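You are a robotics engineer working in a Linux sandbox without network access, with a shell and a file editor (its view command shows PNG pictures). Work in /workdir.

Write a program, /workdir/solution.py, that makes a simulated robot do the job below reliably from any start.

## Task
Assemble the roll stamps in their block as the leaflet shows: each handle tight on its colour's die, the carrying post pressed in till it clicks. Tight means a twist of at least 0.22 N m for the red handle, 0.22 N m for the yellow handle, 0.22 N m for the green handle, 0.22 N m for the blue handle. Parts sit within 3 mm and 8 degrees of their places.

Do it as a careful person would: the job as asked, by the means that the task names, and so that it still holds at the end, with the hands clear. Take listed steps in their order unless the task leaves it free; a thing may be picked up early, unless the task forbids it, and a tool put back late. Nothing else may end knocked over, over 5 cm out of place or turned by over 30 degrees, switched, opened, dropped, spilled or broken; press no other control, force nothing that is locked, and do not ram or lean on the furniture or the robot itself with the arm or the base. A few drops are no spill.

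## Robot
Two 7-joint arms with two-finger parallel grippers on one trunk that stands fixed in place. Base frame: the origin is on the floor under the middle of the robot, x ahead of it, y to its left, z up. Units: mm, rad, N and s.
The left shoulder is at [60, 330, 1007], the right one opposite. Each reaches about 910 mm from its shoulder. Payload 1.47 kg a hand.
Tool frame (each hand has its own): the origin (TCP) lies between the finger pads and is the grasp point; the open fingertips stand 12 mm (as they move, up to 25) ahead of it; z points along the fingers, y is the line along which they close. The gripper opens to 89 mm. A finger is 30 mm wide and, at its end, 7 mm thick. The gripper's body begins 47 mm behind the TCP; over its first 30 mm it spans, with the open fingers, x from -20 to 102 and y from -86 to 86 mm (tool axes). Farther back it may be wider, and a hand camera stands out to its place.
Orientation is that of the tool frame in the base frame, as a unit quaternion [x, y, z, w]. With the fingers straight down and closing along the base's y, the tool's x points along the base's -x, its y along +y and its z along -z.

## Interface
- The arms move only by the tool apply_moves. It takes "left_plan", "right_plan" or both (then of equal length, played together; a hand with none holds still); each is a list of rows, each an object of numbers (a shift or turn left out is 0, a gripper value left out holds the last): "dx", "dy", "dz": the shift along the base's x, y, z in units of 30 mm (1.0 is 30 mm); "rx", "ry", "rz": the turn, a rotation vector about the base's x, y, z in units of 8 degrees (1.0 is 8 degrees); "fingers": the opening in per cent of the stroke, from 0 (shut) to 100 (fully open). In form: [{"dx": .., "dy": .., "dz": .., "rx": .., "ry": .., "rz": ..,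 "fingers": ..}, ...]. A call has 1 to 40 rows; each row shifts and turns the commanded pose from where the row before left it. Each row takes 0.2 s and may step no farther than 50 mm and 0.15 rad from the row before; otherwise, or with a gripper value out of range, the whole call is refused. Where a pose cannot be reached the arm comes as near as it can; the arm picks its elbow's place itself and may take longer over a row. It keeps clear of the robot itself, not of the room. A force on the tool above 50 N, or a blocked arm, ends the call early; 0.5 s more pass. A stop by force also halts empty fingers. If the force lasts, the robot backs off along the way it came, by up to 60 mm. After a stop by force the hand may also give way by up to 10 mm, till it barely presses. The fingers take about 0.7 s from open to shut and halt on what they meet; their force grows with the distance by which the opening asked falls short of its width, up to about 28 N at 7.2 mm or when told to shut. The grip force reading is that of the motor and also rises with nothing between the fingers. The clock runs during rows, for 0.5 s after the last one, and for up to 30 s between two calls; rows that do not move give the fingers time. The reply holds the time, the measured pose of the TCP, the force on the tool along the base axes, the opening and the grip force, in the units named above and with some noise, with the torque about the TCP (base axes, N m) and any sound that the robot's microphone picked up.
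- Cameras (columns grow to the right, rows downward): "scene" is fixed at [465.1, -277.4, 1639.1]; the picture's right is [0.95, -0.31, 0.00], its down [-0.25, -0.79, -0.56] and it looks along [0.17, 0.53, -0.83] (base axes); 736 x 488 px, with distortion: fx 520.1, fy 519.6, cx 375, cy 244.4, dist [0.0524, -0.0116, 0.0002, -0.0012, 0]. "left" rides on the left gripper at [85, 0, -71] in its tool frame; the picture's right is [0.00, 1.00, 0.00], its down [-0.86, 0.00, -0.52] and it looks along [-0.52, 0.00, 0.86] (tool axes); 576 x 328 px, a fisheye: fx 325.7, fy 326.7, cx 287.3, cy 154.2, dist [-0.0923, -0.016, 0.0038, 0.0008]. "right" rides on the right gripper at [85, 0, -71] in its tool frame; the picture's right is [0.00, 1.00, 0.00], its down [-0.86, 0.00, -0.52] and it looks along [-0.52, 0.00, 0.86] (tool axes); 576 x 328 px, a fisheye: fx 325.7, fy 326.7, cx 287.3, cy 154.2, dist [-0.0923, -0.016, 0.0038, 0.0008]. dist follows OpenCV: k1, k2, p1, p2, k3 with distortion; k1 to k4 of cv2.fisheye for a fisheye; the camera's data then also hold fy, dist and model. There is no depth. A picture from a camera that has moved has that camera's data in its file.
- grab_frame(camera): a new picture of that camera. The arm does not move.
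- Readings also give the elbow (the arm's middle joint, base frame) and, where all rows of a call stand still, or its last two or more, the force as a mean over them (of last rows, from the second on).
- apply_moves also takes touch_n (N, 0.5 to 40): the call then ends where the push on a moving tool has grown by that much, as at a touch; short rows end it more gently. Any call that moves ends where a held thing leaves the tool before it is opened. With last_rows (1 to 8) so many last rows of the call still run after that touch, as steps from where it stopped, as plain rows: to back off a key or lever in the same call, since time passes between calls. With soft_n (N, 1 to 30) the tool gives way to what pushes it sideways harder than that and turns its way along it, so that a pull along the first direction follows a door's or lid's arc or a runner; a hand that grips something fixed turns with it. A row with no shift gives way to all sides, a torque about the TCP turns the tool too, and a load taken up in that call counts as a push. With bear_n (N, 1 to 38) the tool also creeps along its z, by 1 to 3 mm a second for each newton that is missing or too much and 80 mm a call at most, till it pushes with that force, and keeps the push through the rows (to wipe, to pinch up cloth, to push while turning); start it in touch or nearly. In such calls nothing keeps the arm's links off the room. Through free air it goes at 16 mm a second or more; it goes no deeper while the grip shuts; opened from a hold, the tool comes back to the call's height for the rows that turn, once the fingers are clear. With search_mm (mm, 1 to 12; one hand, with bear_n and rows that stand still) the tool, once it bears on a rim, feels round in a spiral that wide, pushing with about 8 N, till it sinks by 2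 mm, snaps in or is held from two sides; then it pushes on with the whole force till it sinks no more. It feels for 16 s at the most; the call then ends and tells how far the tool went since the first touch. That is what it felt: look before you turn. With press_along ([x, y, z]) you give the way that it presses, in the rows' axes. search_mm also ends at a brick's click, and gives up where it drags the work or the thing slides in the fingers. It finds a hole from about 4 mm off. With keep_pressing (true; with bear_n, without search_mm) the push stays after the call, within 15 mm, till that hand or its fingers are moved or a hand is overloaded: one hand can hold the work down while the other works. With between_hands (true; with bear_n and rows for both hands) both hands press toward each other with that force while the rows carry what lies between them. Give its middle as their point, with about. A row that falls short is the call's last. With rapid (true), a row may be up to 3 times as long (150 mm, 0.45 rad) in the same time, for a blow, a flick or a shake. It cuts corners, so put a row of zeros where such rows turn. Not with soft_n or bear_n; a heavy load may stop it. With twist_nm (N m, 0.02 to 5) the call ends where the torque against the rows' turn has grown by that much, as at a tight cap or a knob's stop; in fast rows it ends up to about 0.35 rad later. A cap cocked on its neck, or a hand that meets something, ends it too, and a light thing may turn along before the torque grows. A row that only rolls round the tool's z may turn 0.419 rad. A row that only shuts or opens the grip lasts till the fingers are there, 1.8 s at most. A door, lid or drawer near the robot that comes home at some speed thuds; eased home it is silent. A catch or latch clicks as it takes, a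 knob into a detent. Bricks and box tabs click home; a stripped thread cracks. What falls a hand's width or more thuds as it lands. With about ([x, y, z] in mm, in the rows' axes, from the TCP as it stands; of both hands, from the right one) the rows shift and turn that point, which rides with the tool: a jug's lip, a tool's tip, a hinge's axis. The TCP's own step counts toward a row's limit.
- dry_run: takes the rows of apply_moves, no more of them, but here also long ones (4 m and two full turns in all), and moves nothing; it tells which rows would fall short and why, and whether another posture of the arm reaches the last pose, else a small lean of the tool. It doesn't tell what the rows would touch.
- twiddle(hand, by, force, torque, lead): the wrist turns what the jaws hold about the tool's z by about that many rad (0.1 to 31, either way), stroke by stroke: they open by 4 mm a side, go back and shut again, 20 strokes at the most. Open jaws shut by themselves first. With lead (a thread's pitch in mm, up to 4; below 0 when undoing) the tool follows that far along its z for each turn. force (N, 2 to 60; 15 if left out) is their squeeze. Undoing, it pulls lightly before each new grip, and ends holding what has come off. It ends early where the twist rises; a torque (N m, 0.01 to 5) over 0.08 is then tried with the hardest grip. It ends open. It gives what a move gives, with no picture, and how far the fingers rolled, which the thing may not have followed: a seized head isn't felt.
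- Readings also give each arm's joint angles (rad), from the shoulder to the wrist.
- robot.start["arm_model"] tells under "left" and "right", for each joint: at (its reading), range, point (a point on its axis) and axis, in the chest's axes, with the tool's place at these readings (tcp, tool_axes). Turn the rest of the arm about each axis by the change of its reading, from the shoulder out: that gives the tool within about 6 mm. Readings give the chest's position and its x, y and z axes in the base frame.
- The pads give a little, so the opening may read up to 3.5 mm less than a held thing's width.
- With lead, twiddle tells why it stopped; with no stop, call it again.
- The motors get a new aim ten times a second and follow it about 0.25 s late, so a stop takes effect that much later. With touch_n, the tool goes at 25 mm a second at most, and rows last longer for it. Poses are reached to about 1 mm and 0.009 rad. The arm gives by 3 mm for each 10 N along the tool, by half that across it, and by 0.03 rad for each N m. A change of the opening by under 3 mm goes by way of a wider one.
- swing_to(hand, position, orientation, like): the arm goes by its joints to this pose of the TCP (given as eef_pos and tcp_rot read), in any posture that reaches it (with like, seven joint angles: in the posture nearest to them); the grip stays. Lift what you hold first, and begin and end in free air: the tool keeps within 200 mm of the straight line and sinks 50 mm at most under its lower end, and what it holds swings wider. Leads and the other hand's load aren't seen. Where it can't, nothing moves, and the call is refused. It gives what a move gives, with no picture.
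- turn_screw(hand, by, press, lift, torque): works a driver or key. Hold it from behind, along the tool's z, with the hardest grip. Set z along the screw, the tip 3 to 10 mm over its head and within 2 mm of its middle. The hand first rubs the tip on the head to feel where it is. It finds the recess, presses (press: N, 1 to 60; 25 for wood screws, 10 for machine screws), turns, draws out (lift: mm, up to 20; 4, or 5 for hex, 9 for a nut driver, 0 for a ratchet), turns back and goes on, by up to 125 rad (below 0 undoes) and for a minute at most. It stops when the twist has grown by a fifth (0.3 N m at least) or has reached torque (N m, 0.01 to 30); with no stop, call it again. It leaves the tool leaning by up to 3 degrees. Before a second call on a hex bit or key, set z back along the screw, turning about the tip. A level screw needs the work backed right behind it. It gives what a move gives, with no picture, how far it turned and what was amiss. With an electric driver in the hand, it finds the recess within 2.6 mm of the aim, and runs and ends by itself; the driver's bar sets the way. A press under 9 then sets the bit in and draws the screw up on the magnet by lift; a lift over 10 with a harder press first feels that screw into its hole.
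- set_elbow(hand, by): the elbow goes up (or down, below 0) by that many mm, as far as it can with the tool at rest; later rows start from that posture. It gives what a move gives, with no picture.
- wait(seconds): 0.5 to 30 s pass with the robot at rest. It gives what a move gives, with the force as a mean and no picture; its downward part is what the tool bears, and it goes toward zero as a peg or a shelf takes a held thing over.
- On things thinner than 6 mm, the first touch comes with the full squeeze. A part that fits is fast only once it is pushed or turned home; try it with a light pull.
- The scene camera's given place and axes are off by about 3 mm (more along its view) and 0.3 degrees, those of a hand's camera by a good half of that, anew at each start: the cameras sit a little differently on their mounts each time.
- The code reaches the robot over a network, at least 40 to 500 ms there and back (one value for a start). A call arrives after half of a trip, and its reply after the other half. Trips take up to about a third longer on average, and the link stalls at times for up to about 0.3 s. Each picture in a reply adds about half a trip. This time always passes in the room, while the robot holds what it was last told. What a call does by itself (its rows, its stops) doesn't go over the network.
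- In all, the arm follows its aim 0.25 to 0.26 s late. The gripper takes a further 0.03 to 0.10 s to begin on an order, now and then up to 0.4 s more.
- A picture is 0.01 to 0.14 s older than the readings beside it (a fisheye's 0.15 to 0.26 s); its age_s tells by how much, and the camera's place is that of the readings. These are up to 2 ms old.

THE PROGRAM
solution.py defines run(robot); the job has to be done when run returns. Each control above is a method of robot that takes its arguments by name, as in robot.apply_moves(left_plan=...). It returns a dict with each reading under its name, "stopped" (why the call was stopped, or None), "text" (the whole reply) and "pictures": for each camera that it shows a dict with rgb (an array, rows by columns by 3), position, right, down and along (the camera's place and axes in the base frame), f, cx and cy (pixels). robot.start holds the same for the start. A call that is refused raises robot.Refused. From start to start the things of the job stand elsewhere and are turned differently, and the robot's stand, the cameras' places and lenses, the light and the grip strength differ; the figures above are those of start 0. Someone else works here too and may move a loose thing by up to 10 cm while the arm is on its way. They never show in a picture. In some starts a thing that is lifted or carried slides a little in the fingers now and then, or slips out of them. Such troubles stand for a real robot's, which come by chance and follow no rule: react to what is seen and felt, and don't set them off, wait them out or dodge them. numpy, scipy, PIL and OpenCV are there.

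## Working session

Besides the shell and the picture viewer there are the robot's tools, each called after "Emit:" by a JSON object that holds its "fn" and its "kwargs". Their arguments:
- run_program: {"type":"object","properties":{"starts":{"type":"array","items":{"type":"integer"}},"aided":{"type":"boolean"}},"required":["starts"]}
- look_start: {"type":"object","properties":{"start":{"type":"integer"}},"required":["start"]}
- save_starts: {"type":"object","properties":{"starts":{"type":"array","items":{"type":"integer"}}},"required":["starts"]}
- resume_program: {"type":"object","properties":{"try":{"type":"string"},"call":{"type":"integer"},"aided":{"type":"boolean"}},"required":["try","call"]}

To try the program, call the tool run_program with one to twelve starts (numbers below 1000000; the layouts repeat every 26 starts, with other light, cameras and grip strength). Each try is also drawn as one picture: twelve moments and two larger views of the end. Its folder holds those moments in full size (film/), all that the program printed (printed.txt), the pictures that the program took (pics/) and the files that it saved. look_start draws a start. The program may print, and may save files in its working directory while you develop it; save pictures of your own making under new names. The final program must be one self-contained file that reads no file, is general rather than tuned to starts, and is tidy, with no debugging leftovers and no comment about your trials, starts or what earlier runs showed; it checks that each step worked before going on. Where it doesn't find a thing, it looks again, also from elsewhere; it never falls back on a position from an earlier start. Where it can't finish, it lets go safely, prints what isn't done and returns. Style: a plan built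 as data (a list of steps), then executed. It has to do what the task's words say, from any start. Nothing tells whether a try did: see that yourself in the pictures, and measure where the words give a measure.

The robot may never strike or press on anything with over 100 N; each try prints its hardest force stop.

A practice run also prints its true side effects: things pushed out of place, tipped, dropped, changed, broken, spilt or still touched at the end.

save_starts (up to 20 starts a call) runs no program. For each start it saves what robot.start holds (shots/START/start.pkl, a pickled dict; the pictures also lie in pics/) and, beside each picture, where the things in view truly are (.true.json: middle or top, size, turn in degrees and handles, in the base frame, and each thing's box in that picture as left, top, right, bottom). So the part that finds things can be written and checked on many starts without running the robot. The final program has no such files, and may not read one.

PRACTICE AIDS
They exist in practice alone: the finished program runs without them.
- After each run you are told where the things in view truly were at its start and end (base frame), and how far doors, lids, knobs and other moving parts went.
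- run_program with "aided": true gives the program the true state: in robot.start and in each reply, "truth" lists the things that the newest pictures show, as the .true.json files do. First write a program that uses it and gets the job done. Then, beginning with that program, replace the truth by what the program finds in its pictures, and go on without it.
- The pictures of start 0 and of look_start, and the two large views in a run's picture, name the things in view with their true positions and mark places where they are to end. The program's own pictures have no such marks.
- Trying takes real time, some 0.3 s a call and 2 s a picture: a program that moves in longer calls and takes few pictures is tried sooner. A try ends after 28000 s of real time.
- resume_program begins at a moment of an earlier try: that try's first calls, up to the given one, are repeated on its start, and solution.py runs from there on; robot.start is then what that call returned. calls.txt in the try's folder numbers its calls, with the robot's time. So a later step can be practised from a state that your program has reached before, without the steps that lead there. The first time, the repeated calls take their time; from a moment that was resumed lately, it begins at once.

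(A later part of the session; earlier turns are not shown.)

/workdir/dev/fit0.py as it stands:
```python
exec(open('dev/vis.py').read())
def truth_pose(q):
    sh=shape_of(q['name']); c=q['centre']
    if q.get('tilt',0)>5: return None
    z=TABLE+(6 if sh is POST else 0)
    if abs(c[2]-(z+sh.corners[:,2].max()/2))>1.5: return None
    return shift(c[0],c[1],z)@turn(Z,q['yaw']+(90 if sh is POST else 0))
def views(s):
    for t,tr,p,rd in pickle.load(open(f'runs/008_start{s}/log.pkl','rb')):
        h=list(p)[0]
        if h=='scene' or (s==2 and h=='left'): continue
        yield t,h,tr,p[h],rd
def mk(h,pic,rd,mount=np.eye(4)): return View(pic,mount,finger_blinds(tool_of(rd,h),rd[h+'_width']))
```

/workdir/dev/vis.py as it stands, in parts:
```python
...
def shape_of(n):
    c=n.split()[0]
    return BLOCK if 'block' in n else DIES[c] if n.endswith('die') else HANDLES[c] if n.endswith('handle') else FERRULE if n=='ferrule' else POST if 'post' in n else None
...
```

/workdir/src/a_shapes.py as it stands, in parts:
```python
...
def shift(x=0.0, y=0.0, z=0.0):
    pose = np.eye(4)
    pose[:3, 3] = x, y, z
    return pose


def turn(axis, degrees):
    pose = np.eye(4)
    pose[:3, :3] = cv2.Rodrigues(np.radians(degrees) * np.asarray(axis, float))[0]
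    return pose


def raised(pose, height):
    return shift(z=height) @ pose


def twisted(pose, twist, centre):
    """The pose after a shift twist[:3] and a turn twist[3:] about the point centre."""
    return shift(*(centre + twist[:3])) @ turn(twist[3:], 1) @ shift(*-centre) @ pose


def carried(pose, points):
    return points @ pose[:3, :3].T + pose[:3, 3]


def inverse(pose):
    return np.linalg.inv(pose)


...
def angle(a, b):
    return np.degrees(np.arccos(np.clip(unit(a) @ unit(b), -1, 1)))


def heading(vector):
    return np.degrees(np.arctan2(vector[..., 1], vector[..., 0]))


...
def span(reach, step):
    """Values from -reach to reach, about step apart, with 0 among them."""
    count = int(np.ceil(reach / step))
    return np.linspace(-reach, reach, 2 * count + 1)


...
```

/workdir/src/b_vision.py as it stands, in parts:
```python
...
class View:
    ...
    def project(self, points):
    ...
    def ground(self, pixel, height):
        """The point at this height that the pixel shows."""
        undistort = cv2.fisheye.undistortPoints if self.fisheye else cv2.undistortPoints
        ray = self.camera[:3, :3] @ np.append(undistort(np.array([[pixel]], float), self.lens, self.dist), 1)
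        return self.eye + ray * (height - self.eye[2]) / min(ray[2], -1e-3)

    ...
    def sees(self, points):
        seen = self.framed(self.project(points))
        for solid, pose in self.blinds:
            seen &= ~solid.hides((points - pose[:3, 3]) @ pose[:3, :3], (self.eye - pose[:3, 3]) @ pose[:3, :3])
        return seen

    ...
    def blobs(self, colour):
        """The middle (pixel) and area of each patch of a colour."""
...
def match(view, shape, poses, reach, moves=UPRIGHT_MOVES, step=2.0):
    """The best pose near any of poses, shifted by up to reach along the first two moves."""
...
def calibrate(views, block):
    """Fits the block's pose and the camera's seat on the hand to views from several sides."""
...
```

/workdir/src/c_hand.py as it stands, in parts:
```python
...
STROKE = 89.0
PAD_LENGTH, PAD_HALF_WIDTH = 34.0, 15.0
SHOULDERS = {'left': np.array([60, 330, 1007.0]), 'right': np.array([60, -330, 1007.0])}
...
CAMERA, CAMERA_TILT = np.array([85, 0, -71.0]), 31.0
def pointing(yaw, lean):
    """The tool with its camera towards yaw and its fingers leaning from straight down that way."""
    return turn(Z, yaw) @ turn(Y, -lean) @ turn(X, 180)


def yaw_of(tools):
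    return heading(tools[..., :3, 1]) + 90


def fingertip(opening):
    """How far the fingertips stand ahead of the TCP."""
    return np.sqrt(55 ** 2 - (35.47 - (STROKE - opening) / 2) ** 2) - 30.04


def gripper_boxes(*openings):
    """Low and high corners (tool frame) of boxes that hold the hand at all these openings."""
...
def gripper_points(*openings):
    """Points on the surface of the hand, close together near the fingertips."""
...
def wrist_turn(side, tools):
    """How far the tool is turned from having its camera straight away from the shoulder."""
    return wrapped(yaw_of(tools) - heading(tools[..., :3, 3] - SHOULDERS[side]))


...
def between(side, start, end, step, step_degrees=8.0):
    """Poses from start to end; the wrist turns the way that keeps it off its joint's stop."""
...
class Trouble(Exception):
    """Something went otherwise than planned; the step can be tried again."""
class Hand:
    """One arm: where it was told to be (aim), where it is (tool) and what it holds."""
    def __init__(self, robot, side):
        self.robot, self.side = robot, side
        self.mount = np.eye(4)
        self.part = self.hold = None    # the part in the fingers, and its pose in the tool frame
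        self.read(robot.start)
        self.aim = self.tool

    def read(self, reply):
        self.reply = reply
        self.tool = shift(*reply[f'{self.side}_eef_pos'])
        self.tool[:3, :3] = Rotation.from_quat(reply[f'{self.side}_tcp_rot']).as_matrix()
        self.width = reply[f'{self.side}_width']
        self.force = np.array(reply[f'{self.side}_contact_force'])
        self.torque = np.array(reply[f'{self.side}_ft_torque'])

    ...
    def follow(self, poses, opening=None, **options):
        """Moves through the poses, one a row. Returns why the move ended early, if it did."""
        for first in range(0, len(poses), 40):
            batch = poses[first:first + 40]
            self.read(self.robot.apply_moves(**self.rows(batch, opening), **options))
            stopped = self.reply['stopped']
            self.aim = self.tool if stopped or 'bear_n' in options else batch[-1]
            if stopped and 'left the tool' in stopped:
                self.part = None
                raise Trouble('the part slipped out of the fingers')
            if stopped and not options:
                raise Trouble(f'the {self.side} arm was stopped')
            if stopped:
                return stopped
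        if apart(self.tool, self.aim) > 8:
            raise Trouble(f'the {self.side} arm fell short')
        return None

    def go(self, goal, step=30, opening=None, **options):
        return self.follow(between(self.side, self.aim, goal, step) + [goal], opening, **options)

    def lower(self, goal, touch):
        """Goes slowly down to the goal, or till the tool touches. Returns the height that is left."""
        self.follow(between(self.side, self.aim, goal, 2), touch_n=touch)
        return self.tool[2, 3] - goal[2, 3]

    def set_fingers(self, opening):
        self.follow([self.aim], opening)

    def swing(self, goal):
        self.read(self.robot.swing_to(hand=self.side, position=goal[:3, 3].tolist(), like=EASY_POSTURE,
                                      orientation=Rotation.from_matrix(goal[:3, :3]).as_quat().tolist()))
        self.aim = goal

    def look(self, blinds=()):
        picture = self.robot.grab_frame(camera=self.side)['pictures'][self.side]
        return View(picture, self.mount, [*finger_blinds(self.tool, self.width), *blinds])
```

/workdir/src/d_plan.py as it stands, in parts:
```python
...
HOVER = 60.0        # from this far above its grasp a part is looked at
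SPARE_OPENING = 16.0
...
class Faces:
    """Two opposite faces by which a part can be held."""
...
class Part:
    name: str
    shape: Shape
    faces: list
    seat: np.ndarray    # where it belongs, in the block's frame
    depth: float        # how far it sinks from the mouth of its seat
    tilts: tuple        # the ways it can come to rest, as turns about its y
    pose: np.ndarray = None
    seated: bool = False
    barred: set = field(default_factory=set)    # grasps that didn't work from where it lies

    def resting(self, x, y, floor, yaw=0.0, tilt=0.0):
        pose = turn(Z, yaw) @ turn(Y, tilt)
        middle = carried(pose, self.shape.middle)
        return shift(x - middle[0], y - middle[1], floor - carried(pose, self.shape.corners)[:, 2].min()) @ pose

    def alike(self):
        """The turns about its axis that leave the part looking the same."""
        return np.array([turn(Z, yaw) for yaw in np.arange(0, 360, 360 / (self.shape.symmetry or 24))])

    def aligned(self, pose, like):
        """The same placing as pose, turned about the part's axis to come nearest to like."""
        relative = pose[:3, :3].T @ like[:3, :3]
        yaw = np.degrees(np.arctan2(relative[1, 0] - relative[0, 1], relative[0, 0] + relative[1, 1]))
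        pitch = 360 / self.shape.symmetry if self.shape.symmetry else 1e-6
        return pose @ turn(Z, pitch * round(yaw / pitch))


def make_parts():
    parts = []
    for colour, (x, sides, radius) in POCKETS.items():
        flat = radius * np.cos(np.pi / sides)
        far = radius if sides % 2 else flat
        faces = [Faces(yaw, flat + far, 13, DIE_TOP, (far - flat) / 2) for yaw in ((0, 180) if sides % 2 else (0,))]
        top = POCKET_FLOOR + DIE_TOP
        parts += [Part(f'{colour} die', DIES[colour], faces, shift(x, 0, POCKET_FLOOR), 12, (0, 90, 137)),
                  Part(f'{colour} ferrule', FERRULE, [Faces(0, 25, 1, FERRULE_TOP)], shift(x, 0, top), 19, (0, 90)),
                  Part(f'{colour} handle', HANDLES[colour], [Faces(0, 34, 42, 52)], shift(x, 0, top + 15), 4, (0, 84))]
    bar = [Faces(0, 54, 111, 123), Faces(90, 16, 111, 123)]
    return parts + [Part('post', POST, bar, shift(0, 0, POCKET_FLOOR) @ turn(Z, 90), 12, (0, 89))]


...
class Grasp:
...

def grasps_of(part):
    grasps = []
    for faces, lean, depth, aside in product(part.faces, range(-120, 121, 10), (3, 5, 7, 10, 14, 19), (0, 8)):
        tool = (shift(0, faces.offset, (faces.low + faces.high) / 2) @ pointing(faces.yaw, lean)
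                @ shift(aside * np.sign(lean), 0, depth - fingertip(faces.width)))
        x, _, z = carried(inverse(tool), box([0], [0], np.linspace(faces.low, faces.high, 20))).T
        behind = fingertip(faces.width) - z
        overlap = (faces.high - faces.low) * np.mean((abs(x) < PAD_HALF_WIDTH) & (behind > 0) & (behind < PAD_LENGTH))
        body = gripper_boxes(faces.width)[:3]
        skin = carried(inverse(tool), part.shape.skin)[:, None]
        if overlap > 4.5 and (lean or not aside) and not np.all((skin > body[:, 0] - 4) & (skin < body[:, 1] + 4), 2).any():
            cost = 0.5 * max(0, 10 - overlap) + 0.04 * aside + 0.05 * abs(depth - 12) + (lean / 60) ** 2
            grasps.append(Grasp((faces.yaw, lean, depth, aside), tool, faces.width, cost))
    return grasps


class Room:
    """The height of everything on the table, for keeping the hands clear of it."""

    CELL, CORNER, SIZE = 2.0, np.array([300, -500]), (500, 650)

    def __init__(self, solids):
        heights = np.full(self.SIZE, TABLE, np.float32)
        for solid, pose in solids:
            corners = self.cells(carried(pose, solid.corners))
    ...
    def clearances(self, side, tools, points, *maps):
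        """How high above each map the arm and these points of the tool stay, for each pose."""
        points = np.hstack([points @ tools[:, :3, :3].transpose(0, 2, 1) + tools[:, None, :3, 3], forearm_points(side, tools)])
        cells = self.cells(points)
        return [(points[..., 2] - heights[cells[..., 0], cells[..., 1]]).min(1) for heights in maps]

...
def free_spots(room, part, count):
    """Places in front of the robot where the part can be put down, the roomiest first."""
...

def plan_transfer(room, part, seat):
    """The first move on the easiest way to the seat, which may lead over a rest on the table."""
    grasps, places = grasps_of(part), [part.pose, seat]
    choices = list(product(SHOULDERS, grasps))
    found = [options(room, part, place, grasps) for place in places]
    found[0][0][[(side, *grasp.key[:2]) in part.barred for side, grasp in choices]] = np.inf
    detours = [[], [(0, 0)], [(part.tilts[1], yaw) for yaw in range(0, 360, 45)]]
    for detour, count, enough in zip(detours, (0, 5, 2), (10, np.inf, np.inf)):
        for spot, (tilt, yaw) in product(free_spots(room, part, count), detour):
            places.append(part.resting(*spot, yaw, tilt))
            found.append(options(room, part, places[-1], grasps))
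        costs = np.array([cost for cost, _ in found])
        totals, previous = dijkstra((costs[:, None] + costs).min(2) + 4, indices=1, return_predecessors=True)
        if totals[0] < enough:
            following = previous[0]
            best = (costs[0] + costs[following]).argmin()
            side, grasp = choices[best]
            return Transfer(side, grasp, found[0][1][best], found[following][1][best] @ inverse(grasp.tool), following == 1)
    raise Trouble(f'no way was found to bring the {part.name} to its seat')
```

```bash
cd /workdir; python3 - <<'E'
s=open('src/d_plan.py').read()
a=s.index("def grasps_of(part):"); b=s.index("class Room:")
s=s[:a]+'''def grasp_at(faces, lean, depth, aside=0.0):
    """The tool with the middle of the faces depth behind its tips, aside towards their lower corner."""
    return (shift(0, faces.offset, (faces.low + faces.high) / 2) @ pointing(faces.yaw, lean)
            @ shift(aside * np.sign(lean), 0, depth - fingertip(faces.width)))


def grasps_of(part):
    grasps = []
    for faces, lean, aside in product(part.faces, range(-120, 121, 10), (0, 5, 10)):
        slant = np.radians(min(abs(lean), 60))
        shallow = ((faces.high - faces.low) / 2 - (PAD_HALF_WIDTH - aside) * np.sin(slant)) / np.cos(slant)
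        for depth in (shallow, 7, 12, 17) if lean or not aside else ():
            tool = grasp_at(faces, lean, depth, aside)
            x, _, z = carried(inverse(tool), box([0], [0], np.linspace(faces.low, faces.high, 40))).T
            behind = fingertip(faces.width) - z
            overlap = (faces.high - faces.low) * np.mean((abs(x) < PAD_HALF_WIDTH) & (behind > 0) & (behind < PAD_LENGTH))
            body, skin = gripper_boxes(faces.width)[:3], carried(inverse(tool), part.shape.skin)[:, None]
            if overlap > 4.5 and not np.all((skin > body[:, 0] - 4) & (skin < body[:, 1] + 4), 2).any():
                cost = 0.5 * max(0, 9 - overlap) + 0.008 * aside ** 2 + 0.05 * abs(depth - 14) + (lean / 50) ** 2
                grasps.append(Grasp((faces.yaw, lean), tool, faces.width, cost))
    return grasps


'''+s[b:]
s=s.replace("flat + far, 13, DIE_TOP","flat + far, 14.5, DIE_TOP").replace("Faces(0, 25, 1, FERRULE_TOP)","Faces(0, 25, 2, FERRULE_TOP)")
s=s.replace('''def plan_transfer(room, part, seat):
    """The first move on the easiest way to the seat, which may lead over a rest on the table."""''','''def plan_transfer(room, part, seat, seating_side):
    """The first move on the easiest way to the seat, which may lead over rests on the table."""''')
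s=s.replace('''    found[0][0][[(side, *grasp.key[:2]) in part.barred for side, grasp in choices]] = np.inf
''','''    found[0][0][[(side, grasp.key) in part.barred for side, grasp in choices]] = np.inf
    found[1][0][[side != seating_side for side, _ in choices]] = np.inf
''')
s+='''def longest_turn(room, side, pose, tool, openings):
    """Holding a round part at pose by tool: where the longest clockwise turn starts, and its length."""
    yaws = np.arange(135, -136, -5) - wrist_turn(side, pose @ tool)
    free = np.isfinite(room.costs(side, np.array([pose @ turn(Z, yaw) @ tool for yaw in yaws]), openings, 25, 4))
    runs = [run for run in np.split(yaws, np.flatnonzero(np.diff(free)) + 1)[int(not free[0])::2]]
    run = max(runs, key=len, default=[0])
    return run[0], run[0] - run[-1]


def viewpoint(room, side, target, distance, yaws):
    """The easiest pose from which the hand's camera has the target in its free view, or None."""
    sight = turn(Y, 6 - CAMERA_TILT)[:3, 2]
    radial = heading(target - SHOULDERS[side])
    tools = np.array([shift(*target) @ pointing(radial + yaw, lean) @ shift(*-(CAMERA + distance * sight))
                      for yaw, lean in product(yaws, range(-10, 71, 10))])
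    costs = room.costs(side, tools, [STROKE], rise=20, least=25) + (1 + tools[:, 2, 2])
    return tools[costs.argmin()] if np.isfinite(costs.min()) else None


'''
open('src/d_plan.py','w').write(s)
E
cat > src/e_find.py <<'E'
# ---------------------------------------------------------------- finding things

LIKELY = 0.5        # a score from which a pose is believed
WORK_AREA = np.array([[470, -340], [1020, 640]])

# Patches (x from, x to, y from, y to) that are white (1) or not white (-1) around a thing.
BLOCK_PATTERN = ([((-188, 188, -60, 60), -1), ((-168, 168, -43, 43), 1)]
                 + [((x - 20, x + 20, -20, 20), -1) for x, _, _ in POCKETS.values()])
LEAFLET_PATTERN = [((-25, 30, -245, 245), -1), ((0, 60, -210, 210), 1)]


def find_pattern(views, pattern, height, yaws):
    """The pose on the table at which the pattern best fits what is white at this height."""
    cell = 4.0
    xs, ys = np.arange(400, 1250, cell), np.arange(-450, 750, cell)
    points, white, looks = box(xs, ys, [height]), 0, 1e-6
    for view in views:
        seen = view.sees(points)
        u, v = np.rint(view.project(points)).clip(0, view.size - 1).astype(int).T
        white, looks = white + seen * (2.0 * view.colours['white'][v, u] - 1), looks + seen
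    white = (white / looks).reshape(len(xs), len(ys)).astype(np.float32)
    around, best = span(260, cell), (-np.inf, None)
    for yaw in yaws:
        x, y, _ = carried(turn(Z, -yaw), box(around, around, [0])).T
        kernel = np.zeros(len(x), np.float32)
        for (x0, x1, y0, y1), value in pattern:
            kernel[(x > x0) & (x < x1) & (y > y0) & (y < y1)] = value
        fit = cv2.filter2D(white, -1, kernel.reshape(len(around), -1), borderType=cv2.BORDER_CONSTANT)
        i, j = np.unravel_index(fit.argmax(), fit.shape)
        if fit[i, j] > best[0]:
            best = fit[i, j], shift(xs[i], ys[j], TABLE) @ turn(Z, yaw)
    return best[1]


def best_match(views, shape, poses, reach):
    """The score and pose of a large thing, from the view that shows the most of it."""
    view = max(views, key=lambda view: view.outline(shape, poses[0])[2].sum())
    return match(view, shape, [pose @ turn(Z, yaw) for pose in poses for yaw in span(3, 1)], reach)


def match_blob(view, part, pixel, area, floor, tilt):
    """The score and pose of the part, if it made this patch of colour while resting that way."""
    height = carried(part.resting(0, 0, floor, 0, tilt), part.shape.middle)[2]
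    x, y, _ = view.ground(pixel, height)
    if not np.all((WORK_AREA[0] < (x, y)) & ((x, y) < WORK_AREA[1])):
        return 0, None
    period = 360 if tilt else 360 / (part.shape.symmetry or 360)
    poses = [part.resting(x, y, floor, yaw, tilt) for yaw in np.arange(0, period, 12 if tilt else 8)]
    outline = view.project(carried(poses[0], part.shape.solids[0].corners)).astype(np.float32)
    if not 0.25 < area / (cv2.contourArea(cv2.convexHull(outline)) + 1) < 1.9:
        return 0, None
    return match(view, part.shape, poses, 7)


def sightings(view, kinds, block):
    """(score, shape, pose) for each patch of colour that one of these parts explains."""
    found = []
    for colour in {part.shape.colour for part in kinds}:
        for pixel, area in view.blobs(colour):
            floors = [TABLE]
            if np.all(abs(carried(inverse(block), view.ground(pixel, TABLE + BLOCK_TOP + 12))[:2]) < (178, 53)):
                floors += [TABLE + BLOCK_TOP]
            best = (0, None, None)
            for rest in range(3):
                for part, floor in product(kinds, floors):
                    if part.shape.colour == colour and rest < len(part.tilts):
                        score, pose = match_blob(view, part, pixel, area, floor, part.tilts[rest])
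                        best = max(best, (score - 0.04 * bool(rest), part.shape, pose), key=lambda entry: entry[0])
                if best[0] > LIKELY + 0.15:
                    break
            if best[0] > LIKELY:
                found.append(best)
    return found


E
cat > src/f_job.py <<'E'
# ---------------------------------------------------------------- the job

PARKED = {side: shift(500, 1.3 * shoulder[1], 1060) @ pointing(0, 0) for side, shoulder in SHOULDERS.items()}
SURVEY = [('right', 600, -80, 0, 32), ('right', 700, -60, 0, 55),      # hand, x, y, yaw, lean
          ('left', 600, 460, 0, 32), ('left', 700, 450, 0, 55), ('left', 660, 200, 0, 58), ('left', 600, 200, 0, 32)]
SECOND_SURVEY = [('left', 620, 90, -30, 25), ('left', 760, 260, -10, 35), ('left', 640, 350, 40, 20),
                 ('left', 780, 480, 10, 38), ('right', 770, -40, 25, 38), ('right', 620, -190, -20, 25)]
SURVEY_HEIGHT = 985.0
TRAVEL_GAP = 22.0
PITCH, THREAD_LENGTH = 1.3, 5.0
TIGHT, AIMED_TWIST = 0.22, 0.30


def note(*words):
    pass


class Job:
    def __init__(self, robot):
        self.robot = robot
        self.hands = {side: Hand(robot, side) for side in SHOULDERS}
        self.parts = {part.name: part for part in make_parts()}
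        self.block = self.leaflet = self.stand = None
        self.main = None    # the hand that works at the block
        self.busy = None    # the hand that is out over the table

    # ------------------------------------------------------------ moving about

    def solids(self, parts=None, without=None):
        things = [(BLOCK, self.block), (LEAFLET, self.leaflet), (STAND, self.stand)]
        things += [(part.shape, part.pose) for part in (self.parts.values() if parts is None else parts)
                   if part is not without]
        return [(solid, pose) for shape, pose in things if pose is not None for solid in shape.solids]

    def use(self, side):
        """The hand of that side, once the other one is out of its way."""
        if self.busy not in (None, self.hands[side]):
            self.park(self.busy)
        self.busy = self.hands[side]
        return self.busy

    def park(self, hand):
        if hand.aim[2, 3] < 950:
            self.travel(hand, PARKED[hand.side])
        hand.swing(PARKED[hand.side])
        self.busy = None

    def travel(self, hand, goal, opening=None):
        """Goes to the goal, up and over whatever stands in the way."""
        points = gripper_points(hand.width, opening or hand.width)
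        if hand.part:
            points = np.vstack([points, carried(hand.hold, hand.part.shape.skin)])
        room = Room(self.solids(without=hand.part))
        way = np.array([hand.aim, *between(hand.side, hand.aim, goal, 10, 4)])
        lack = TRAVEL_GAP - room.clearances(hand.side, way, points, room.wide)[0]
        corners = [hand.aim, goal]
        if lack.max() > 0:
            level = (way[:, 2, 3] + lack).max()
            corners[1:1] = [raised(pose, max(0, level - pose[2, 3])) for pose in corners]
        poses = [pose for start, end in zip(corners, corners[1:]) for pose in between(hand.side, start, end, 30)]
        hand.follow([*poses, goal], opening)

    def look_from(self, side, tool, blinds=()):
        hand = self.use(side)
        self.travel(hand, tool, STROKE)
        return hand.look(blinds)

    def survey_views(self, stations):
        for side, x, y, yaw, lean in stations:
            yield self.look_from(side, shift(x, y, SURVEY_HEIGHT) @ pointing(yaw, lean))

    # ------------------------------------------------------------ seeing where things are

    def get_ready(self):
        for hand in self.hands.values():
            hand.swing(PARKED[hand.side])

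    def survey(self):
        """Finds the block, the leaflet and the loose parts."""
        views = list(self.survey_views(SURVEY))
        if not self.find_block(views):
            views += self.survey_views(SECOND_SURVEY)
            if not self.find_block(views):
                raise Trouble('the block was not found')
        for view in views:
            view.blinds += self.solids([])
        leaflet = find_pattern(views, LEAFLET_PATTERN, TABLE, span(50, 2.5))
        self.leaflet = best_match(views, LEAFLET, [leaflet], 12)[1]
        self.find_parts(views, list(self.parts.values()))
        self.main = self.hands[min(SHOULDERS, key=lambda side: np.linalg.norm(self.block[:3, 3] - SHOULDERS[side]))]

    def find_block(self, views):
        rough = find_pattern(views, BLOCK_PATTERN, TABLE + BLOCK_TOP, np.arange(0, 180, 3))
        poses = [rough, rough @ turn(Z, 180)]
        if self.block is not None:
            poses = [min(poses, key=lambda pose: angle(pose[:3, 0], self.block[:3, 0]))]
        score, pose = max((best_match(views, BLOCK, [pose], 8) for pose in poses), key=lambda result: result[0])
        note('block', score, pose)
        if score > LIKELY - 0.1:
            self.move_block(pose)
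        return score > LIKELY - 0.1

    def move_block(self, pose):
        for part in self.parts.values():
            if part.seated:
                part.pose = pose @ inverse(self.block) @ part.pose
        self.block = pose

    def find_parts(self, views, wanted):
        """Gives each wanted part the pose of its best sighting, or none."""
        colours = {part.shape.colour for part in wanted}
        kinds = list({part.shape: part for part in self.parts.values() if part.shape.colour in colours}.values())
        found = []
        for view in views:
            view.blinds += [(solid, self.leaflet) for solid in LEAFLET.solids]
            found += sightings(view, kinds, self.block)
        for part in wanted:
            part.pose = None
        for score, shape, pose in sorted(found, key=lambda entry: -entry[0]):
            middle = carried(pose, shape.middle)
            taken = any(np.linalg.norm(carried(other.pose, other.shape.skin) - middle, axis=1).min() < 0.3 * np.ptp(other.shape.corners[:, 0]) + 6
                        for other in self.parts.values() if other.pose is not None)
            part = next((part for part in wanted if part.shape is shape and part.pose is None), None)
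            if part and not taken:
                part.pose, part.barred = pose, set()
                note('found', part.name, score, pose)
                if shape is POST and self.stand is None and pose[2, 2] > 0.9:
                    self.stand, part.pose = pose, raised(pose, STAND_FLOOR)

    def search(self, part, near):
        """Looks for a part from above the point near, then all over the table."""
        def views():
            room = Room(self.solids())
            for distance, yaw in [(260, 0), (330, 45)] if near is not None else []:
                tools = {side: viewpoint(room, side, near, distance, [yaw, -yaw]) for side in SHOULDERS}
                for side in sorted(tools, key=lambda side: self.hands[side] is not self.busy):
                    if tools[side] is not None:
                        yield self.look_from(side, tools[side])
                        break
            yield from self.survey_views(SURVEY[::-1] + SECOND_SURVEY)

        for view in views():
            self.find_parts([view], [part])
            if part.pose is not None:
                return
        raise Trouble(f'the {part.name} was not found')

    def calibrate_camera(self):
        """Looks at the block from several sides to learn how the working hand's camera sits."""
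        room, middle = Room(self.solids()), carried(self.block, np.array([0, 0, BLOCK_TOP]))
        stations = [viewpoint(room, self.main.side, middle, distance, yaws) for distance, yaws in
                    [(210, (130, 110, 90)), (200, (70, 50)), (290, (0,)), (170, (0,)), (200, (-70, -50)), (210, (-130, -110, -90))]]
        self.main.mount = np.eye(4)
        views = [self.look_from(self.main.side, tool) for tool in stations if tool is not None]
        block, mount = calibrate(views, best_match(views, BLOCK, [self.block], 10)[1])
        note('calibrated', len(views), [view.score(BLOCK, block) for view in views], block, mount)
        if len(views) < 3 or np.median([view.score(BLOCK, block) for view in views]) < LIKELY:
            raise Trouble('the block could not be measured')
        self.block, self.main.mount = block, mount

    def check_block(self, view):
        """Measures the block anew from a close view."""
        score, pose = match(view, BLOCK, [self.block], 3)
        note('check block', score, inverse(self.block) @ pose)
        if score < LIKELY - 0.15:
            raise Trouble('the block is not where it was')
        return pose

    def check_hold(self, hand, view):
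        """Measures how the part sits in the fingers. Returns whether it has slid."""
        part, pose = hand.part, hand.tool @ hand.hold
        x, y, z = hand.tool[:3, :3].T
        moves = np.array([np.r_[x, 0, 0, 0], np.r_[z, 0, 0, 0], np.r_[0, 0, 0, y], np.r_[y, 0, 0, 0]])
        middle = carried(pose, part.shape.middle)
        expected = view.score(part.shape, pose)
        score, seen = match(view, part.shape, [pose], 1.5, moves)
        if score < hand.clearness - 0.1:
            tipped = [twisted(pose, pitch * moves[2], middle) for pitch in span(40, 4)]
            score, seen = max((score, seen), match(view, part.shape, tipped, 24, moves, 3), key=lambda result: result[0])
        change = np.linalg.norm(carried(seen, part.shape.corners) - carried(pose, part.shape.corners), axis=1).max()
        note('hold', part.name, hand.clearness, expected, score, change, inverse(pose) @ seen)
        if score < LIKELY - 0.2:
            raise Trouble(f'the {part.name} does not show in the fingers')
        slid = change > 1.2 and score > expected + 0.07
        if slid:
            hand.hold = inverse(hand.tool) @ seen
        return slid

    # ------------------------------------------------------------ taking and putting

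    def pick(self, hand, part, transfer):
        grasp = transfer.grasp
        part.pose = transfer.pick @ inverse(grasp.tool)
        self.travel(hand, raised(transfer.pick, HOVER), grasp.opening)
        self.sight(hand, part, 8)
        hand.go(raised(part.pose @ grasp.tool, 22), 15)
        self.sight(hand, part, 4)
        hand.go(raised(part.pose @ grasp.tool, 20))
        left = hand.lower(part.pose @ grasp.tool, 6)
        if left < 2.5:
            hand.set_fingers(0)
        if left >= 2.5 or abs(hand.width - grasp.width + 1) > 3.5:
            part.barred.add((hand.side, grasp.key))
            self.release(hand, grasp.opening)
            raise Trouble(f'the fingers did not get hold of the {part.name}')
        hand.clearness, seen = match(hand.look(), part.shape, [part.pose], 4)
        hand.part, hand.hold = part, inverse(hand.tool) @ part.aligned(seen, part.pose)
        note('picked', part.name, hand.clearness, hand.width, inverse(part.pose) @ part.aligned(seen, part.pose), hand.hold)

    def sight(self, hand, part, reach):
        """Measures from close by where the part lies, just before it is taken."""
        pose, middle = part.pose, carried(part.pose, part.shape.middle)
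        poses = [twisted(pose, np.r_[0, 0, 0, 0, 0, yaw], middle) for yaw in (0, -6, 6)]
        score, seen = match(hand.look(), part.shape, poses, reach)
        note('sight', part.name, score, inverse(pose) @ part.aligned(seen, pose))
        if score < LIKELY - 0.08:
            part.pose = None
            raise Trouble(f'the {part.name} is no longer where it was seen')
        part.pose = part.aligned(seen, pose)

    def release(self, hand, opening):
        hand.set_fingers(opening)
        hand.part = None
        hand.go(raised(hand.aim, 45), 15)

    def bring_over(self, hand, place, gap):
        """Carries the held part to gap above the place; returns the tool's pose for the place."""
        part = hand.part
        room = Room(self.solids(without=part))
        for height in (gap + 20, gap, gap):
            goal = place() @ inverse(hand.hold)
            if np.isinf(room.costs(hand.side, goal[None], [hand.width, hand.width + 8], gap + 20, -3.5)[0]):
                raise Trouble(f'the {part.name} sits badly in the fingers')
            if height > gap:
                self.travel(hand, raised(goal, height))
            else:
                hand.go(raised(goal, height), 10)
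            view = hand.look(self.solids([other for other in self.parts.values() if other.seated])[3:])
            if not self.check_hold(hand, view) and height == gap:
                break
        return view

    def put_down(self, hand, place):
        part = hand.part
        self.bring_over(hand, lambda: place, 8)
        hand.lower(raised(place @ inverse(hand.hold), -4), 2.5)
        part.pose, part.barred = place, set()
        self.release(hand, hand.width + SPARE_OPENING)

    def insert(self, hand, part, place):
        """Lowers the held part into or onto its seat; it is still held afterwards."""
        for _ in range(3):
            view = self.bring_over(hand, lambda: part.aligned(self.block @ part.seat, place), part.depth + 7)
            view.blinds += [(solid, hand.tool @ hand.hold) for solid in part.shape.solids]
            place = part.aligned(self.check_block(view) @ part.seat, place)
            goal = place @ inverse(hand.hold)
            hand.go(raised(goal, part.depth + 4), 10)
            left = hand.lower(raised(goal, -2), 4) - 2
            note('lowered', part.name, left, hand.force, inverse(goal) @ hand.tool)
            slack = min(4, 0.55 * part.depth)
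            if left > slack and not self.check_hold(hand, hand.look()):
                hand.follow([hand.aim] * 5, bear_n=8, search_mm=4, press_along=[0, 0, -1])
                left = hand.tool[2, 3] - goal[2, 3]
                note('searched', part.name, left, hand.reply['stopped'], inverse(goal) @ hand.tool)
            if abs(left) < slack:
                part.pose = place
                return
            hand.go(raised(hand.aim, 10), 5)
        raise Trouble(f'the {part.name} did not go into its seat')

    def fetch(self, part):
        """Takes the part up for its seat, by way of the table where one grasp won't do."""
        for _ in range(4):
            if part.pose is None:
                self.search(part, part.last_seen)
            part.last_seen = carried(part.pose, part.shape.middle)
            transfer = plan_transfer(Room(self.solids(without=part)), part, self.block @ part.seat, self.main.side)
            note('plan', part.name, transfer.side, transfer.grasp.key, transfer.final, transfer.pick, transfer.place)
            hand = self.use(transfer.side)
            self.pick(hand, part, transfer)
            if transfer.final:
                return transfer.place
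            self.put_down(hand, transfer.place)
        raise Trouble(f'the {part.name} could not be brought to the block')

    # ------------------------------------------------------------ the steps

    def place_part(self, name):
        part, hand = self.parts[name], self.main
        self.insert(hand, part, self.fetch(part))
        self.release(hand, hand.width + 12)
        part.seated = True

    def start_handle(self, name):
        part, hand = self.parts[name], self.main
        place = self.fetch(part)
        room = Room(self.solids(without=part))
        start, length = longest_turn(room, hand.side, place, inverse(hand.hold), [hand.width, hand.width + 12])
        spare = max(0, length - 140) / 2
        self.insert(hand, part, place @ turn(Z, start - spare))
        pose = hand.aim @ hand.hold
        turns = np.arange(6, length - 2 * spare, 6)
        hand.follow([pose @ turn(Z, -yaw) @ inverse(hand.hold) for yaw in turns], bear_n=5, press_along=[0, 0, -1])
        note('started', length, hand.tool @ hand.hold, hand.force)
        hand.follow([raised(hand.aim, 2.5)] * 3)
        note('pulled', hand.force, hand.tool @ hand.hold)
        hand.follow([raised(hand.aim, -1)])
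        self.release(hand, hand.width + 12)
        part.seated = True

    def tighten_handle(self, name):
        part, hand = self.parts[name], self.use(self.main.side)
        faces, opening = part.faces[0], part.faces[0].width + 11
        room, pose = Room(self.solids(without=part)), raised(part.pose, -THREAD_LENGTH / 2)
        tools = [grasp_at(faces, lean, fingertip(faces.width)) for lean in range(0, 46, 5)]
        strokes = [(tool, *longest_turn(room, hand.side, raised(pose, -2), tool, [faces.width, opening])) for tool in tools]
        tool, start, length = max(strokes, key=lambda stroke: min(stroke[2], 200) - angle(stroke[0][:3, 2], -Z))
        note('stroke', name, angle(tool[:3, 2], -Z), start, length)

        def at(yaw, sunk=0.0):
            return raised(pose, -sunk) @ turn(Z, start - yaw) @ tool

        self.travel(hand, raised(at(0), 45), opening)
        hand.go(at(0), 10)
        turned, yaw = 0, 0
        for _ in range(45):
            hand.set_fingers(0)
            note('grip', hand.width, hand.force, hand.reply[f'{hand.side}_gripper_force'], inverse(hand.aim) @ hand.tool)
            snug = hand.follow([at(yaw, PITCH * yaw / 360) for yaw in np.arange(8, length + 1, 8)], twist_nm=0.1)
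            yaw = (yaw_of(at(0)) - yaw_of(hand.tool)) % 360
            turned += yaw
            note('turned', turned, snug and snug[:30], hand.force, hand.torque)
            hand.set_fingers(opening)
            hand.follow([at(back) for back in np.linspace(yaw, 0, 2 + int(yaw / 8))])
            if snug:
                hand.set_fingers(0)
                stopped = hand.follow([at(yaw) for yaw in np.arange(2, min(length, 44), 2)], twist_nm=AIMED_TWIST)
                yaw = (yaw_of(at(0)) - yaw_of(hand.tool)) % 360
                twist = hand.torque[2]
                note('tight', yaw, stopped, hand.force, hand.torque)
                hand.set_fingers(opening)
                if stopped or twist > TIGHT + 0.03:
                    part.pose = raised(part.pose, -THREAD_LENGTH)
                    hand.go(raised(hand.aim, 45), 15)
                    return
                hand.follow([at(back) for back in np.linspace(yaw, 0, 2 + int(yaw / 8))])
        raise Trouble(f'the {name} did not come tight')

    def press_post(self, name):
        part, hand = self.parts[name], self.main
        self.insert(hand, part, self.fetch(part))
        heard = hand.reply.get('heard')
        if not heard:
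            hand.follow([hand.aim] * 12, bear_n=12, press_along=[0, 0, -1])
            heard = hand.reply.get('heard')
        note('pressed', heard, hand.force, hand.tool @ hand.hold)
        self.release(hand, hand.width + 10)
        part.seated = True

    def clear_hands(self):
        if self.busy:
            self.park(self.busy)

    def recover(self):
        """Brings the working hand into a state from which the step can be tried again."""
        hand = self.busy
        if hand and hand.part is None and hand.width < 12:
            for part in self.parts.values():
                if part is hand.last_part:
                    part.pose, part.last_seen = None, np.r_[hand.tool[:2, 3], TABLE]
        if hand and hand.part:
            part = hand.part
            hand.go(raised(hand.aim, 25), 10)
            room = Room(self.solids(without=part))
            part.pose = hand.tool @ hand.hold
            places = [part.resting(*spot) @ alike for spot in free_spots(room, part, 5) for alike in part.alike()]
            costs = room.costs(hand.side, np.array(places) @ inverse(hand.hold), [hand.width, hand.width + SPARE_OPENING])
            self.put_down(hand, places[costs.argmin()])


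PLAN = ([('get_ready',), ('survey',), ('calibrate_camera',)]
        + [('place_part', f'{colour} die') for colour in COLOURS]
        + [('place_part', f'{colour} ferrule') for colour in COLOURS]
        + [(action, f'{colour} handle') for colour in COLOURS for action in ('start_handle', 'tighten_handle')]
        + [('press_post', 'post'), ('clear_hands',)])


def run(robot):
    job = Job(robot)
    for number, (action, *arguments) in enumerate(PLAN):
        for _ in range(6):
            try:
                note('STEP', action, *arguments)
                getattr(job, action)(*arguments)
                break
            except (Trouble, robot.Refused) as trouble:
                note('TROUBLE', trouble)
                job.recover()
        else:
            print('Not done:', '; '.join(' '.join(step) for step in PLAN[number:]))
            return
E
python3 - <<'E'
s=open('/workdir/src/c_hand.py').read()
s=s.replace("""                self.part = None
                raise Trouble('the part slipped out of the fingers')""","""                if self.part:
                    self.part.pose, self.part.last_seen = None, np.r_[self.tool[:2, 3], TABLE]
                self.part = None
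                raise Trouble('the part slipped out of the fingers')""").replace("""        self.read(robot.start)
""","""        self.clearness = 0.0            # how well that part showed when it was taken
        self.read(robot.start)
""")
open('/workdir/src/c_hand.py','w').write(s)
s=open('/workdir/src/f_job.py').read()
a=s.index("        if hand and hand.part is None and hand.width < 12:"); b=s.index("        if hand and hand.part:")
open('/workdir/src/f_job.py','w').write(s[:a]+s[b:])
s=open('/workdir/src/d_plan.py').read()
open('/workdir/src/d_plan.py','w').write(s.replace("    seated: bool = False\n","    last_seen: np.ndarray = None\n    seated: bool = False\n"))
E
cat > dev/debug.py <<'E'


# ---- practice only: log to files
import pickle as _pk, time as _time, traceback as _tb
_log = open('log.txt', 'w'); _state = dict(n=0, clock=0, pics=0, job=None); _run = run; _Job = Job
def _fmt(w):
    if isinstance(w, np.ndarray) and w.shape == (4, 4):
        return '<%s|%s>' % (' '.join('%.1f' % v for v in w[:3, 3]), ' '.join('%.1f' % v for v in np.degrees(Rotation.from_matrix(w[:3, :3]).as_rotvec())))
    if isinstance(w, (np.ndarray, list, tuple)): return '[' + ' '.join(_fmt(v) for v in w) + ']'
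    return '%.2f' % w if isinstance(w, (float, np.floating)) else str(w)
def note(*words):
    _log.write('%d %.0fs p%d ' % (_state['n'], _state['clock'], _state['pics']) + ' '.join(map(_fmt, words)) + '\n'); _log.flush()
class Job(_Job):
    def __init__(self, robot):
        super().__init__(robot); _state['job'] = self
class _Spy:
    def __init__(s, r): s.r = r; s.start = r.start; s.Refused = r.Refused; s.f = open('calls.pkl', 'wb'); s.last = r.start
    def __getattr__(s, name):
        def call(**kw):
            _state['n'] += 1
            rep = getattr(s.r, name)(**kw); job = _state['job']
            if 'clock' in rep: _state['clock'] = rep['clock']
            rec = {k: v for k, v in rep.items() if k != 'pictures'}
            extra = {}
            if name == 'grab_frame':
                _state['pics'] += 1; pic = dict(list(rep['pictures'].values())[0]); pic['rgb'] = cv2.imencode('.png', np.ascontiguousarray(pic['rgb']))[1]
                h = job.hands.get(kw['camera'])
                extra = dict(pic=pic, block=job.block, leaflet=job.leaflet, parts={n: (p.pose, p.seated) for n, p in job.parts.items()})
                if h: extra.update(tool=h.tool, width=h.width, mount=h.mount, held=h.part and h.part.name, hold=h.hold, aim=h.aim)
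            elif rep.get('heard') or (rep.get('stopped') and 'touch_n' not in kw and 'twist_nm' not in kw) or 'out of reach' in rep['text']:
                note('   reply', rep.get('heard'), rep.get('stopped'), 'OUT OF REACH' * ('out of reach' in rep['text']))
            _pk.dump((_state['n'], name, kw, rec, extra), s.f); s.f.flush()
            return rep
        return call
def run(robot):
    t0 = _time.process_time()
    try: _run(_Spy(robot))
    except Exception: note('CRASH', _tb.format_exc()); print(_tb.format_exc()[-400:])
    note('END cpu', _time.process_time() - t0)
E
cat > dev/build.sh <<'E'
#!/bin/bash
cd /workdir; cat src/*.py > solution.py; [ "$1" = debug ] && cat dev/debug.py >> solution.py; python3 -c "import ast;ast.parse(open('solution.py').read())"; wc -l solution.py
E
chmod +x dev/build.sh; dev/build.sh debug
cat > /tmp/a.py <<'E'
exec(open('dev/fit0.py').read())
for s in (1,3,5,6,8):
    V=[(t,h,tr,pic,rd) for t,h,tr,pic,rd in views(s) if t=='survey']; T=[]
    for v in V: T+=[q for q in v[2] if q not in T and 'centre' in q]
    vs=[mk(h,pic,rd) for t,h,tr,pic,rd in V]
    class R: start=V[0][4]
    job=Job(R); t0=time.time(); out=[]
    def note(*w):
        if w[0]=='found':
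            p=job.parts[w[1]]; c=carried(w[3],np.array([0,0,p.shape.corners[:,2].max()/2])); d=min(np.linalg.norm(c[:2]-q['centre'][:2]) for q in T if shape_of(q['name']) is p.shape)
            out.append(f"{w[1][0]}{w[1].split()[-1][0]} {w[2]:.2f} {d:.0f}{'' if w[3][2,2]>.9 else ' LYING'},")
        else: out.append(f'{w[0]} {w[1]:.2f}')
    job.survey_views=lambda st: vs
    job.survey()
    print(s,round(time.time()-t0),*out); print('  ',job.block[:2,3].round(),heading(job.block[:3,0]).round(),carried(job.leaflet,np.array([96,0,0])).round(),heading(job.leaflet[:3,0]).round(),[(q['centre'],q['yaw']) for q in T if q['name'] in('leaflet','marble stamp block')])
E
time python3 /tmp/a.py
```

```text
1259 solution.py
1 22 block 0.84 gh 0.86 2, rf 0.84 3, yf 0.82 3, rh 0.81 1, gf 0.79 3, yh 0.78 2, rd 0.77 3, bh 0.74 2, yd 0.73 2, pp 0.73 3, gd 0.72 3, bd 0.72 2, bf 0.60 3,
   [723. 165.] -88.0 [951. 194. 740.] 18.0 [([723.0, 163.0, 756.0], -88.0), ([955.0, 189.0, 873.0], -72.0)]
3 26 block 0.81 bd 0.84 2, rf 0.83 1, gd 0.82 3, yf 0.81 2, gh 0.81 1, gf 0.81 3, rh 0.80 4, pp 0.80 6, bf 0.80 2, rd 0.80 3, yh 0.78 3, yd 0.77 3, bh 0.76 3,
   [720. 163.] -78.0 [1012.  176.  740.] 5.0 [([719.0, 165.0, 756.0], -77.0), ([1008.0, 176.0, 873.0], -84.0)]
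5 20 block 0.84 pp 0.84 2, yd 0.82 3, rf 0.82 2, yf 0.81 2, gf 0.81 3, bh 0.80 1, bf 0.78 1, rd 0.78 3, gh 0.77 1, rh 0.74 1, gd 0.73 3, yh 0.73 3, bd 0.58 5,
   [727. 195.] -85.0 [947. 230. 740.] -1.0 [([724.0, 195.0, 756.0], -85.0), ([945.0, 232.0, 873.0], -91.0)]
6 17 block 0.84 rf 0.84 2, yf 0.81 3, gf 0.81 2, bf 0.81 3, gh 0.79 1, yh 0.78 2, rd 0.77 4, bh 0.77 3, rh 0.76 3, yd 0.75 3, pp 0.73 2, gd 0.73 2, bd 0.60 2,
   [745. 179.] -84.0 [1043.   52.  740.] -2.0 [([745.0, 176.0, 756.0], -84.0), ([1040.0, 51.0, 873.0], -93.0)]
8 16 block 0.79 rf 0.87 3, yf 0.84 3, gf 0.83 1, rh 0.81 2, bh 0.80 2, gh 0.80 6, bd 0.77 3, gd 0.77 1, rd 0.76 4, yh 0.75 1, pp 0.74 3, yd 0.67 3, bf 0.64 204 LYING,
   [739. 183.] -80.0 [990.  75. 740.] -10.0 [([740.0, 182.0, 756.0], -80.0), ([991.0, 75.0, 873.0], -100.0)]
real	1m45.249s
user	1m40.133s
sys	0m1.184s
```

Emit:
{"fn": "run_program", "kwargs": {"starts": [1,3,7], "aided": true}}

```text
start 1: the program ran to its end; ended at 53 s after 21 calls; force stops 0; side effects: none; picture: runs/013_start1/film.png
truly, at the start (base frame, mm): marble stamp block middle [723.0, 163.0, 756.0], turned -88.0 degrees; red kaiser die middle [718.0, 396.0, 761.0], turned -78.0 degrees; ferrule middle [547.0, 177.0, 745.0], turned -15.0 degrees; yellow cross die middle [633.0, 528.0, 761.0], turned -79.0 degrees; ferrule middle [634.0, 205.0, 745.0], turned -16.0 degrees; green star die middle [727.0, 517.0, 761.0], turned -36.0 degrees; ferrule middle [644.0, 130.0, 745.0], turned 11.0 degrees; blue flower die middle [569.0, 395.0, 761.0], turned -35.0 degrees; ferrule middle [574.0, 98.0, 745.0], turned 32.0 degrees; red handle middle [724.0, -149.0, 770.0], turned 23.0 degrees; yellow handle middle [550.0, -3.0, 770.0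], turned -29.0 degrees; green handle middle [633.0, -14.0, 770.0], turned -23.0 degrees; blue handle middle [539.0, -120.0, 770.0], turned -5.0 degrees; carrying post middle [820.0, -129.0, 808.0], turned -70.0 degrees; starter tin middle [629.0, -300.0, 749.0], turned -84.0 degrees; sea salt box middle [729.0, -300.0, 749.0], turned -94.0 degrees
truly, at the end (base frame, mm): marble stamp block middle [723.0, 163.0, 756.0], turned -88.0 degrees; red kaiser die middle [718.0, 396.0, 761.0], turned -78.0 degrees; ferrule middle [547.0, 177.0, 745.0], turned -15.0 degrees; yellow cross die middle [633.0, 528.0, 761.0], turned -79.0 degrees; ferrule middle [634.0, 205.0, 745.0], turned -16.0 degrees; green star die middle [727.0, 517.0, 761.0], turned -36.0 degrees; ferrule middle [644.0, 130.0, 745.0], turned 11.0 degrees; blue flower die middle [569.0, 395.0, 761.0], turned -35.0 degrees; ferrule middle [574.0, 98.0, 745.0], turned 32.0 degrees; red handle middle [724.0, -149.0, 770.0], turned 23.0 degrees; yellow handle middle [550.0, -3.0, 770.0], turned -29.0 degrees; green handle middle [633.0, -14.0, 770.0], turned -23.0 degrees; blue handle middle [539.0, -120.0, 770.0], turned -5.0 degrees; carrying post middle [820.0, -129.0, 808.0], turned -70.0 degrees; green mailer left front ear middle [566.0, -486.0, 741.0], turned to -0.0 degrees (shut 90.0, open 0.0); leaflet middle [955.0, 189.0, 873.0], turned -72.0 degrees
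truly, parts that move: green mailer left front ear turns from 90 (shut) to 0 (open) degrees: -0 at the start, -0 to -0 on the way, -0 at the end; green mailer left wall top turns from 90 (shut) to 0 (open) degrees: 0 at the start, 0 to 0 on the way, 0 at the end
Not done: calibrate_camera; place_part red die; place_part yellow die; place_part green die; place_part blue die; place_part red ferrule; place_part yellow ferrule; place_part green ferrule; place_part blue ferrule; start_handle red handle; tighten_handle red handle; start_handle yellow handle; tighten_handle yellow handle; start_handle green handle; tighten_handle green handle; start_handle blue handle; tighten_handle blue handle; press_post post; clear_hands

start 3: the program ran to its end; ended at 58 s after 21 calls; force stops 0; side effects: none; picture: runs/013_start3/film.png
truly, at the start (base frame, mm): marble stamp block middle [719.0, 165.0, 756.0], turned -77.0 degrees; red kaiser die middle [789.0, 398.0, 761.0], turned -60.0 degrees; ferrule middle [693.0, 392.0, 745.0], turned -28.0 degrees; yellow cross die middle [700.0, 528.0, 761.0], turned -67.0 degrees; ferrule middle [596.0, 272.0, 745.0], turned -7.0 degrees; green star die middle [869.0, 492.0, 761.0], turned -27.0 degrees; ferrule middle [593.0, 135.0, 745.0], turned -30.0 degrees; blue flower die middle [592.0, 375.0, 761.0], turned 5.0 degrees; ferrule middle [584.0, 44.0, 745.0], turned 15.0 degrees; red handle middle [701.0, -151.0, 770.0], turned -23.0 degrees; yellow handle middle [614.0, -70.0, 770.0], turned 22.0 degrees; green handle middle [729.0, -63.0, 770.0], turned 35.0 degrees; blue handle middle [607.0, -146.0, 770.0], turned -13.0 degrees; carrying post middle [880.0, -106.0, 808.0], turned -90.0 degrees
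truly, at the end (base frame, mm): marble stamp block middle [719.0, 165.0, 756.0], turned -77.0 degrees; red kaiser die middle [789.0, 398.0, 761.0], turned -60.0 degrees; ferrule middle [693.0, 392.0, 745.0], turned -28.0 degrees; yellow cross die middle [700.0, 528.0, 761.0], turned -67.0 degrees; ferrule middle [596.0, 272.0, 745.0], turned -7.0 degrees; green star die middle [869.0, 492.0, 761.0], turned -27.0 degrees; ferrule middle [593.0, 135.0, 745.0], turned -30.0 degrees; blue flower die middle [592.0, 375.0, 761.0], turned 5.0 degrees; ferrule middle [584.0, 44.0, 745.0], turned 15.0 degrees; red handle middle [701.0, -151.0, 770.0], turned -23.0 degrees; yellow handle middle [614.0, -70.0, 770.0], turned 22.0 degrees; green handle middle [729.0, -63.0, 770.0], turned 35.0 degrees; blue handle middle [607.0, -146.0, 770.0], turned -13.0 degrees; carrying post middle [880.0, -106.0, 808.0], turned -90.0 degrees; green mailer left front ear middle [566.0, -486.0, 741.0], turned to -0.0 degrees (shut 90.0, open 0.0); green mailer left wall top middle [650.0, -442.0, 741.0], turned to 0.0 degrees (shut 90.0, open 0.0)
truly, parts that move: green mailer left front ear turns from 90 (shut) to 0 (open) degrees: -0 at the start, -0 to -0 on the way, -0 at the end; green mailer left wall top turns from 90 (shut) to 0 (open) degrees: 0 at the start, 0 to 0 on the way, 0 at the end
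Not done: calibrate_camera; place_part red die; place_part yellow die; place_part green die; place_part blue die; place_part red ferrule; place_part yellow ferrule; place_part green ferrule; place_part blue ferrule; start_handle red handle; tighten_handle red handle; start_handle yellow handle; tighten_handle yellow handle; start_handle green handle; tighten_handle green handle; start_handle blue handle; tighten_handle blue handle; press_post post; clear_hands

start 7: the program ran to its end; ended at 50 s after 21 calls; force stops 0; side effects: none; picture: runs/013_start7/film.png
truly, at the start (base frame, mm): marble stamp block middle [762.0, 146.0, 756.0], turned -107.0 degrees; red kaiser die middle [694.0, 440.0, 761.0], turned -115.0 degrees; ferrule middle [567.0, 280.0, 745.0], turned 20.0 degrees; yellow cross die middle [617.0, 535.0, 761.0], turned -96.0 degrees; ferrule middle [623.0, 213.0, 745.0], turned -33.0 degrees; green star die middle [785.0, 434.0, 761.0], turned -82.0 degrees; ferrule middle [632.0, 133.0, 745.0], turned -3.0 degrees; blue flower die middle [567.0, 372.0, 761.0], turned -39.0 degrees; ferrule middle [615.0, 58.0, 745.0], turned 2.0 degrees; red handle middle [719.0, -155.0, 770.0], turned -22.0 degrees; yellow handle middle [538.0, -20.0, 770.0], turned -11.0 degrees; green handle middle [622.0, -11.0, 770.0], turned -10.0 degrees; blue handle middle [609.0, -131.0, 770.0], turned 18.0 degrees; carrying post middle [819.0, -117.0, 808.0], turned -95.0 degrees
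truly, at the end (base frame, mm): marble stamp block middle [762.0, 146.0, 756.0], turned -107.0 degrees; red kaiser die middle [694.0, 440.0, 761.0], turned -115.0 degrees; ferrule middle [567.0, 280.0, 745.0], turned 20.0 degrees; yellow cross die middle [617.0, 535.0, 761.0], turned -96.0 degrees; ferrule middle [623.0, 213.0, 745.0], turned -33.0 degrees; green star die middle [785.0, 434.0, 761.0], turned -82.0 degrees; ferrule middle [632.0, 133.0, 745.0], turned -3.0 degrees; blue flower die middle [567.0, 372.0, 761.0], turned -39.0 degrees; ferrule middle [615.0, 58.0, 745.0], turned 2.0 degrees; red handle middle [719.0, -155.0, 770.0], turned -22.0 degrees; yellow handle middle [538.0, -20.0, 770.0], turned -11.0 degrees; green handle middle [622.0, -11.0, 770.0], turned -10.0 degrees; blue handle middle [609.0, -131.0, 770.0], turned 18.0 degrees; carrying post middle [819.0, -117.0, 808.0], turned -95.0 degrees; green mailer left front ear middle [566.0, -486.0, 741.0], turned to -0.0 degrees (shut 90.0, open 0.0); green mailer left wall top middle [650.0, -442.0, 741.0], turned to 0.0 degrees (shut 90.0, open 0.0)
truly, parts that move: green mailer left front ear turns from 90 (shut) to 0 (open) degrees: -0 at the start, -0 to -0 on the way, -0 at the end; green mailer left wall top turns from 90 (shut) to 0 (open) degrees: 0 at the start, 0 to 0 on the way, 0 at the end
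Not done: calibrate_camera; place_part red die; place_part yellow die; place_part green die; place_part blue die; place_part red ferrule; place_part yellow ferrule; place_part green ferrule; place_part blue ferrule; start_handle red handle; tighten_handle red handle; start_handle yellow handle; tighten_handle yellow handle; start_handle green handle; tighten_handle green handle; start_handle blue handle; tighten_handle blue handle; press_post post; clear_hands
```

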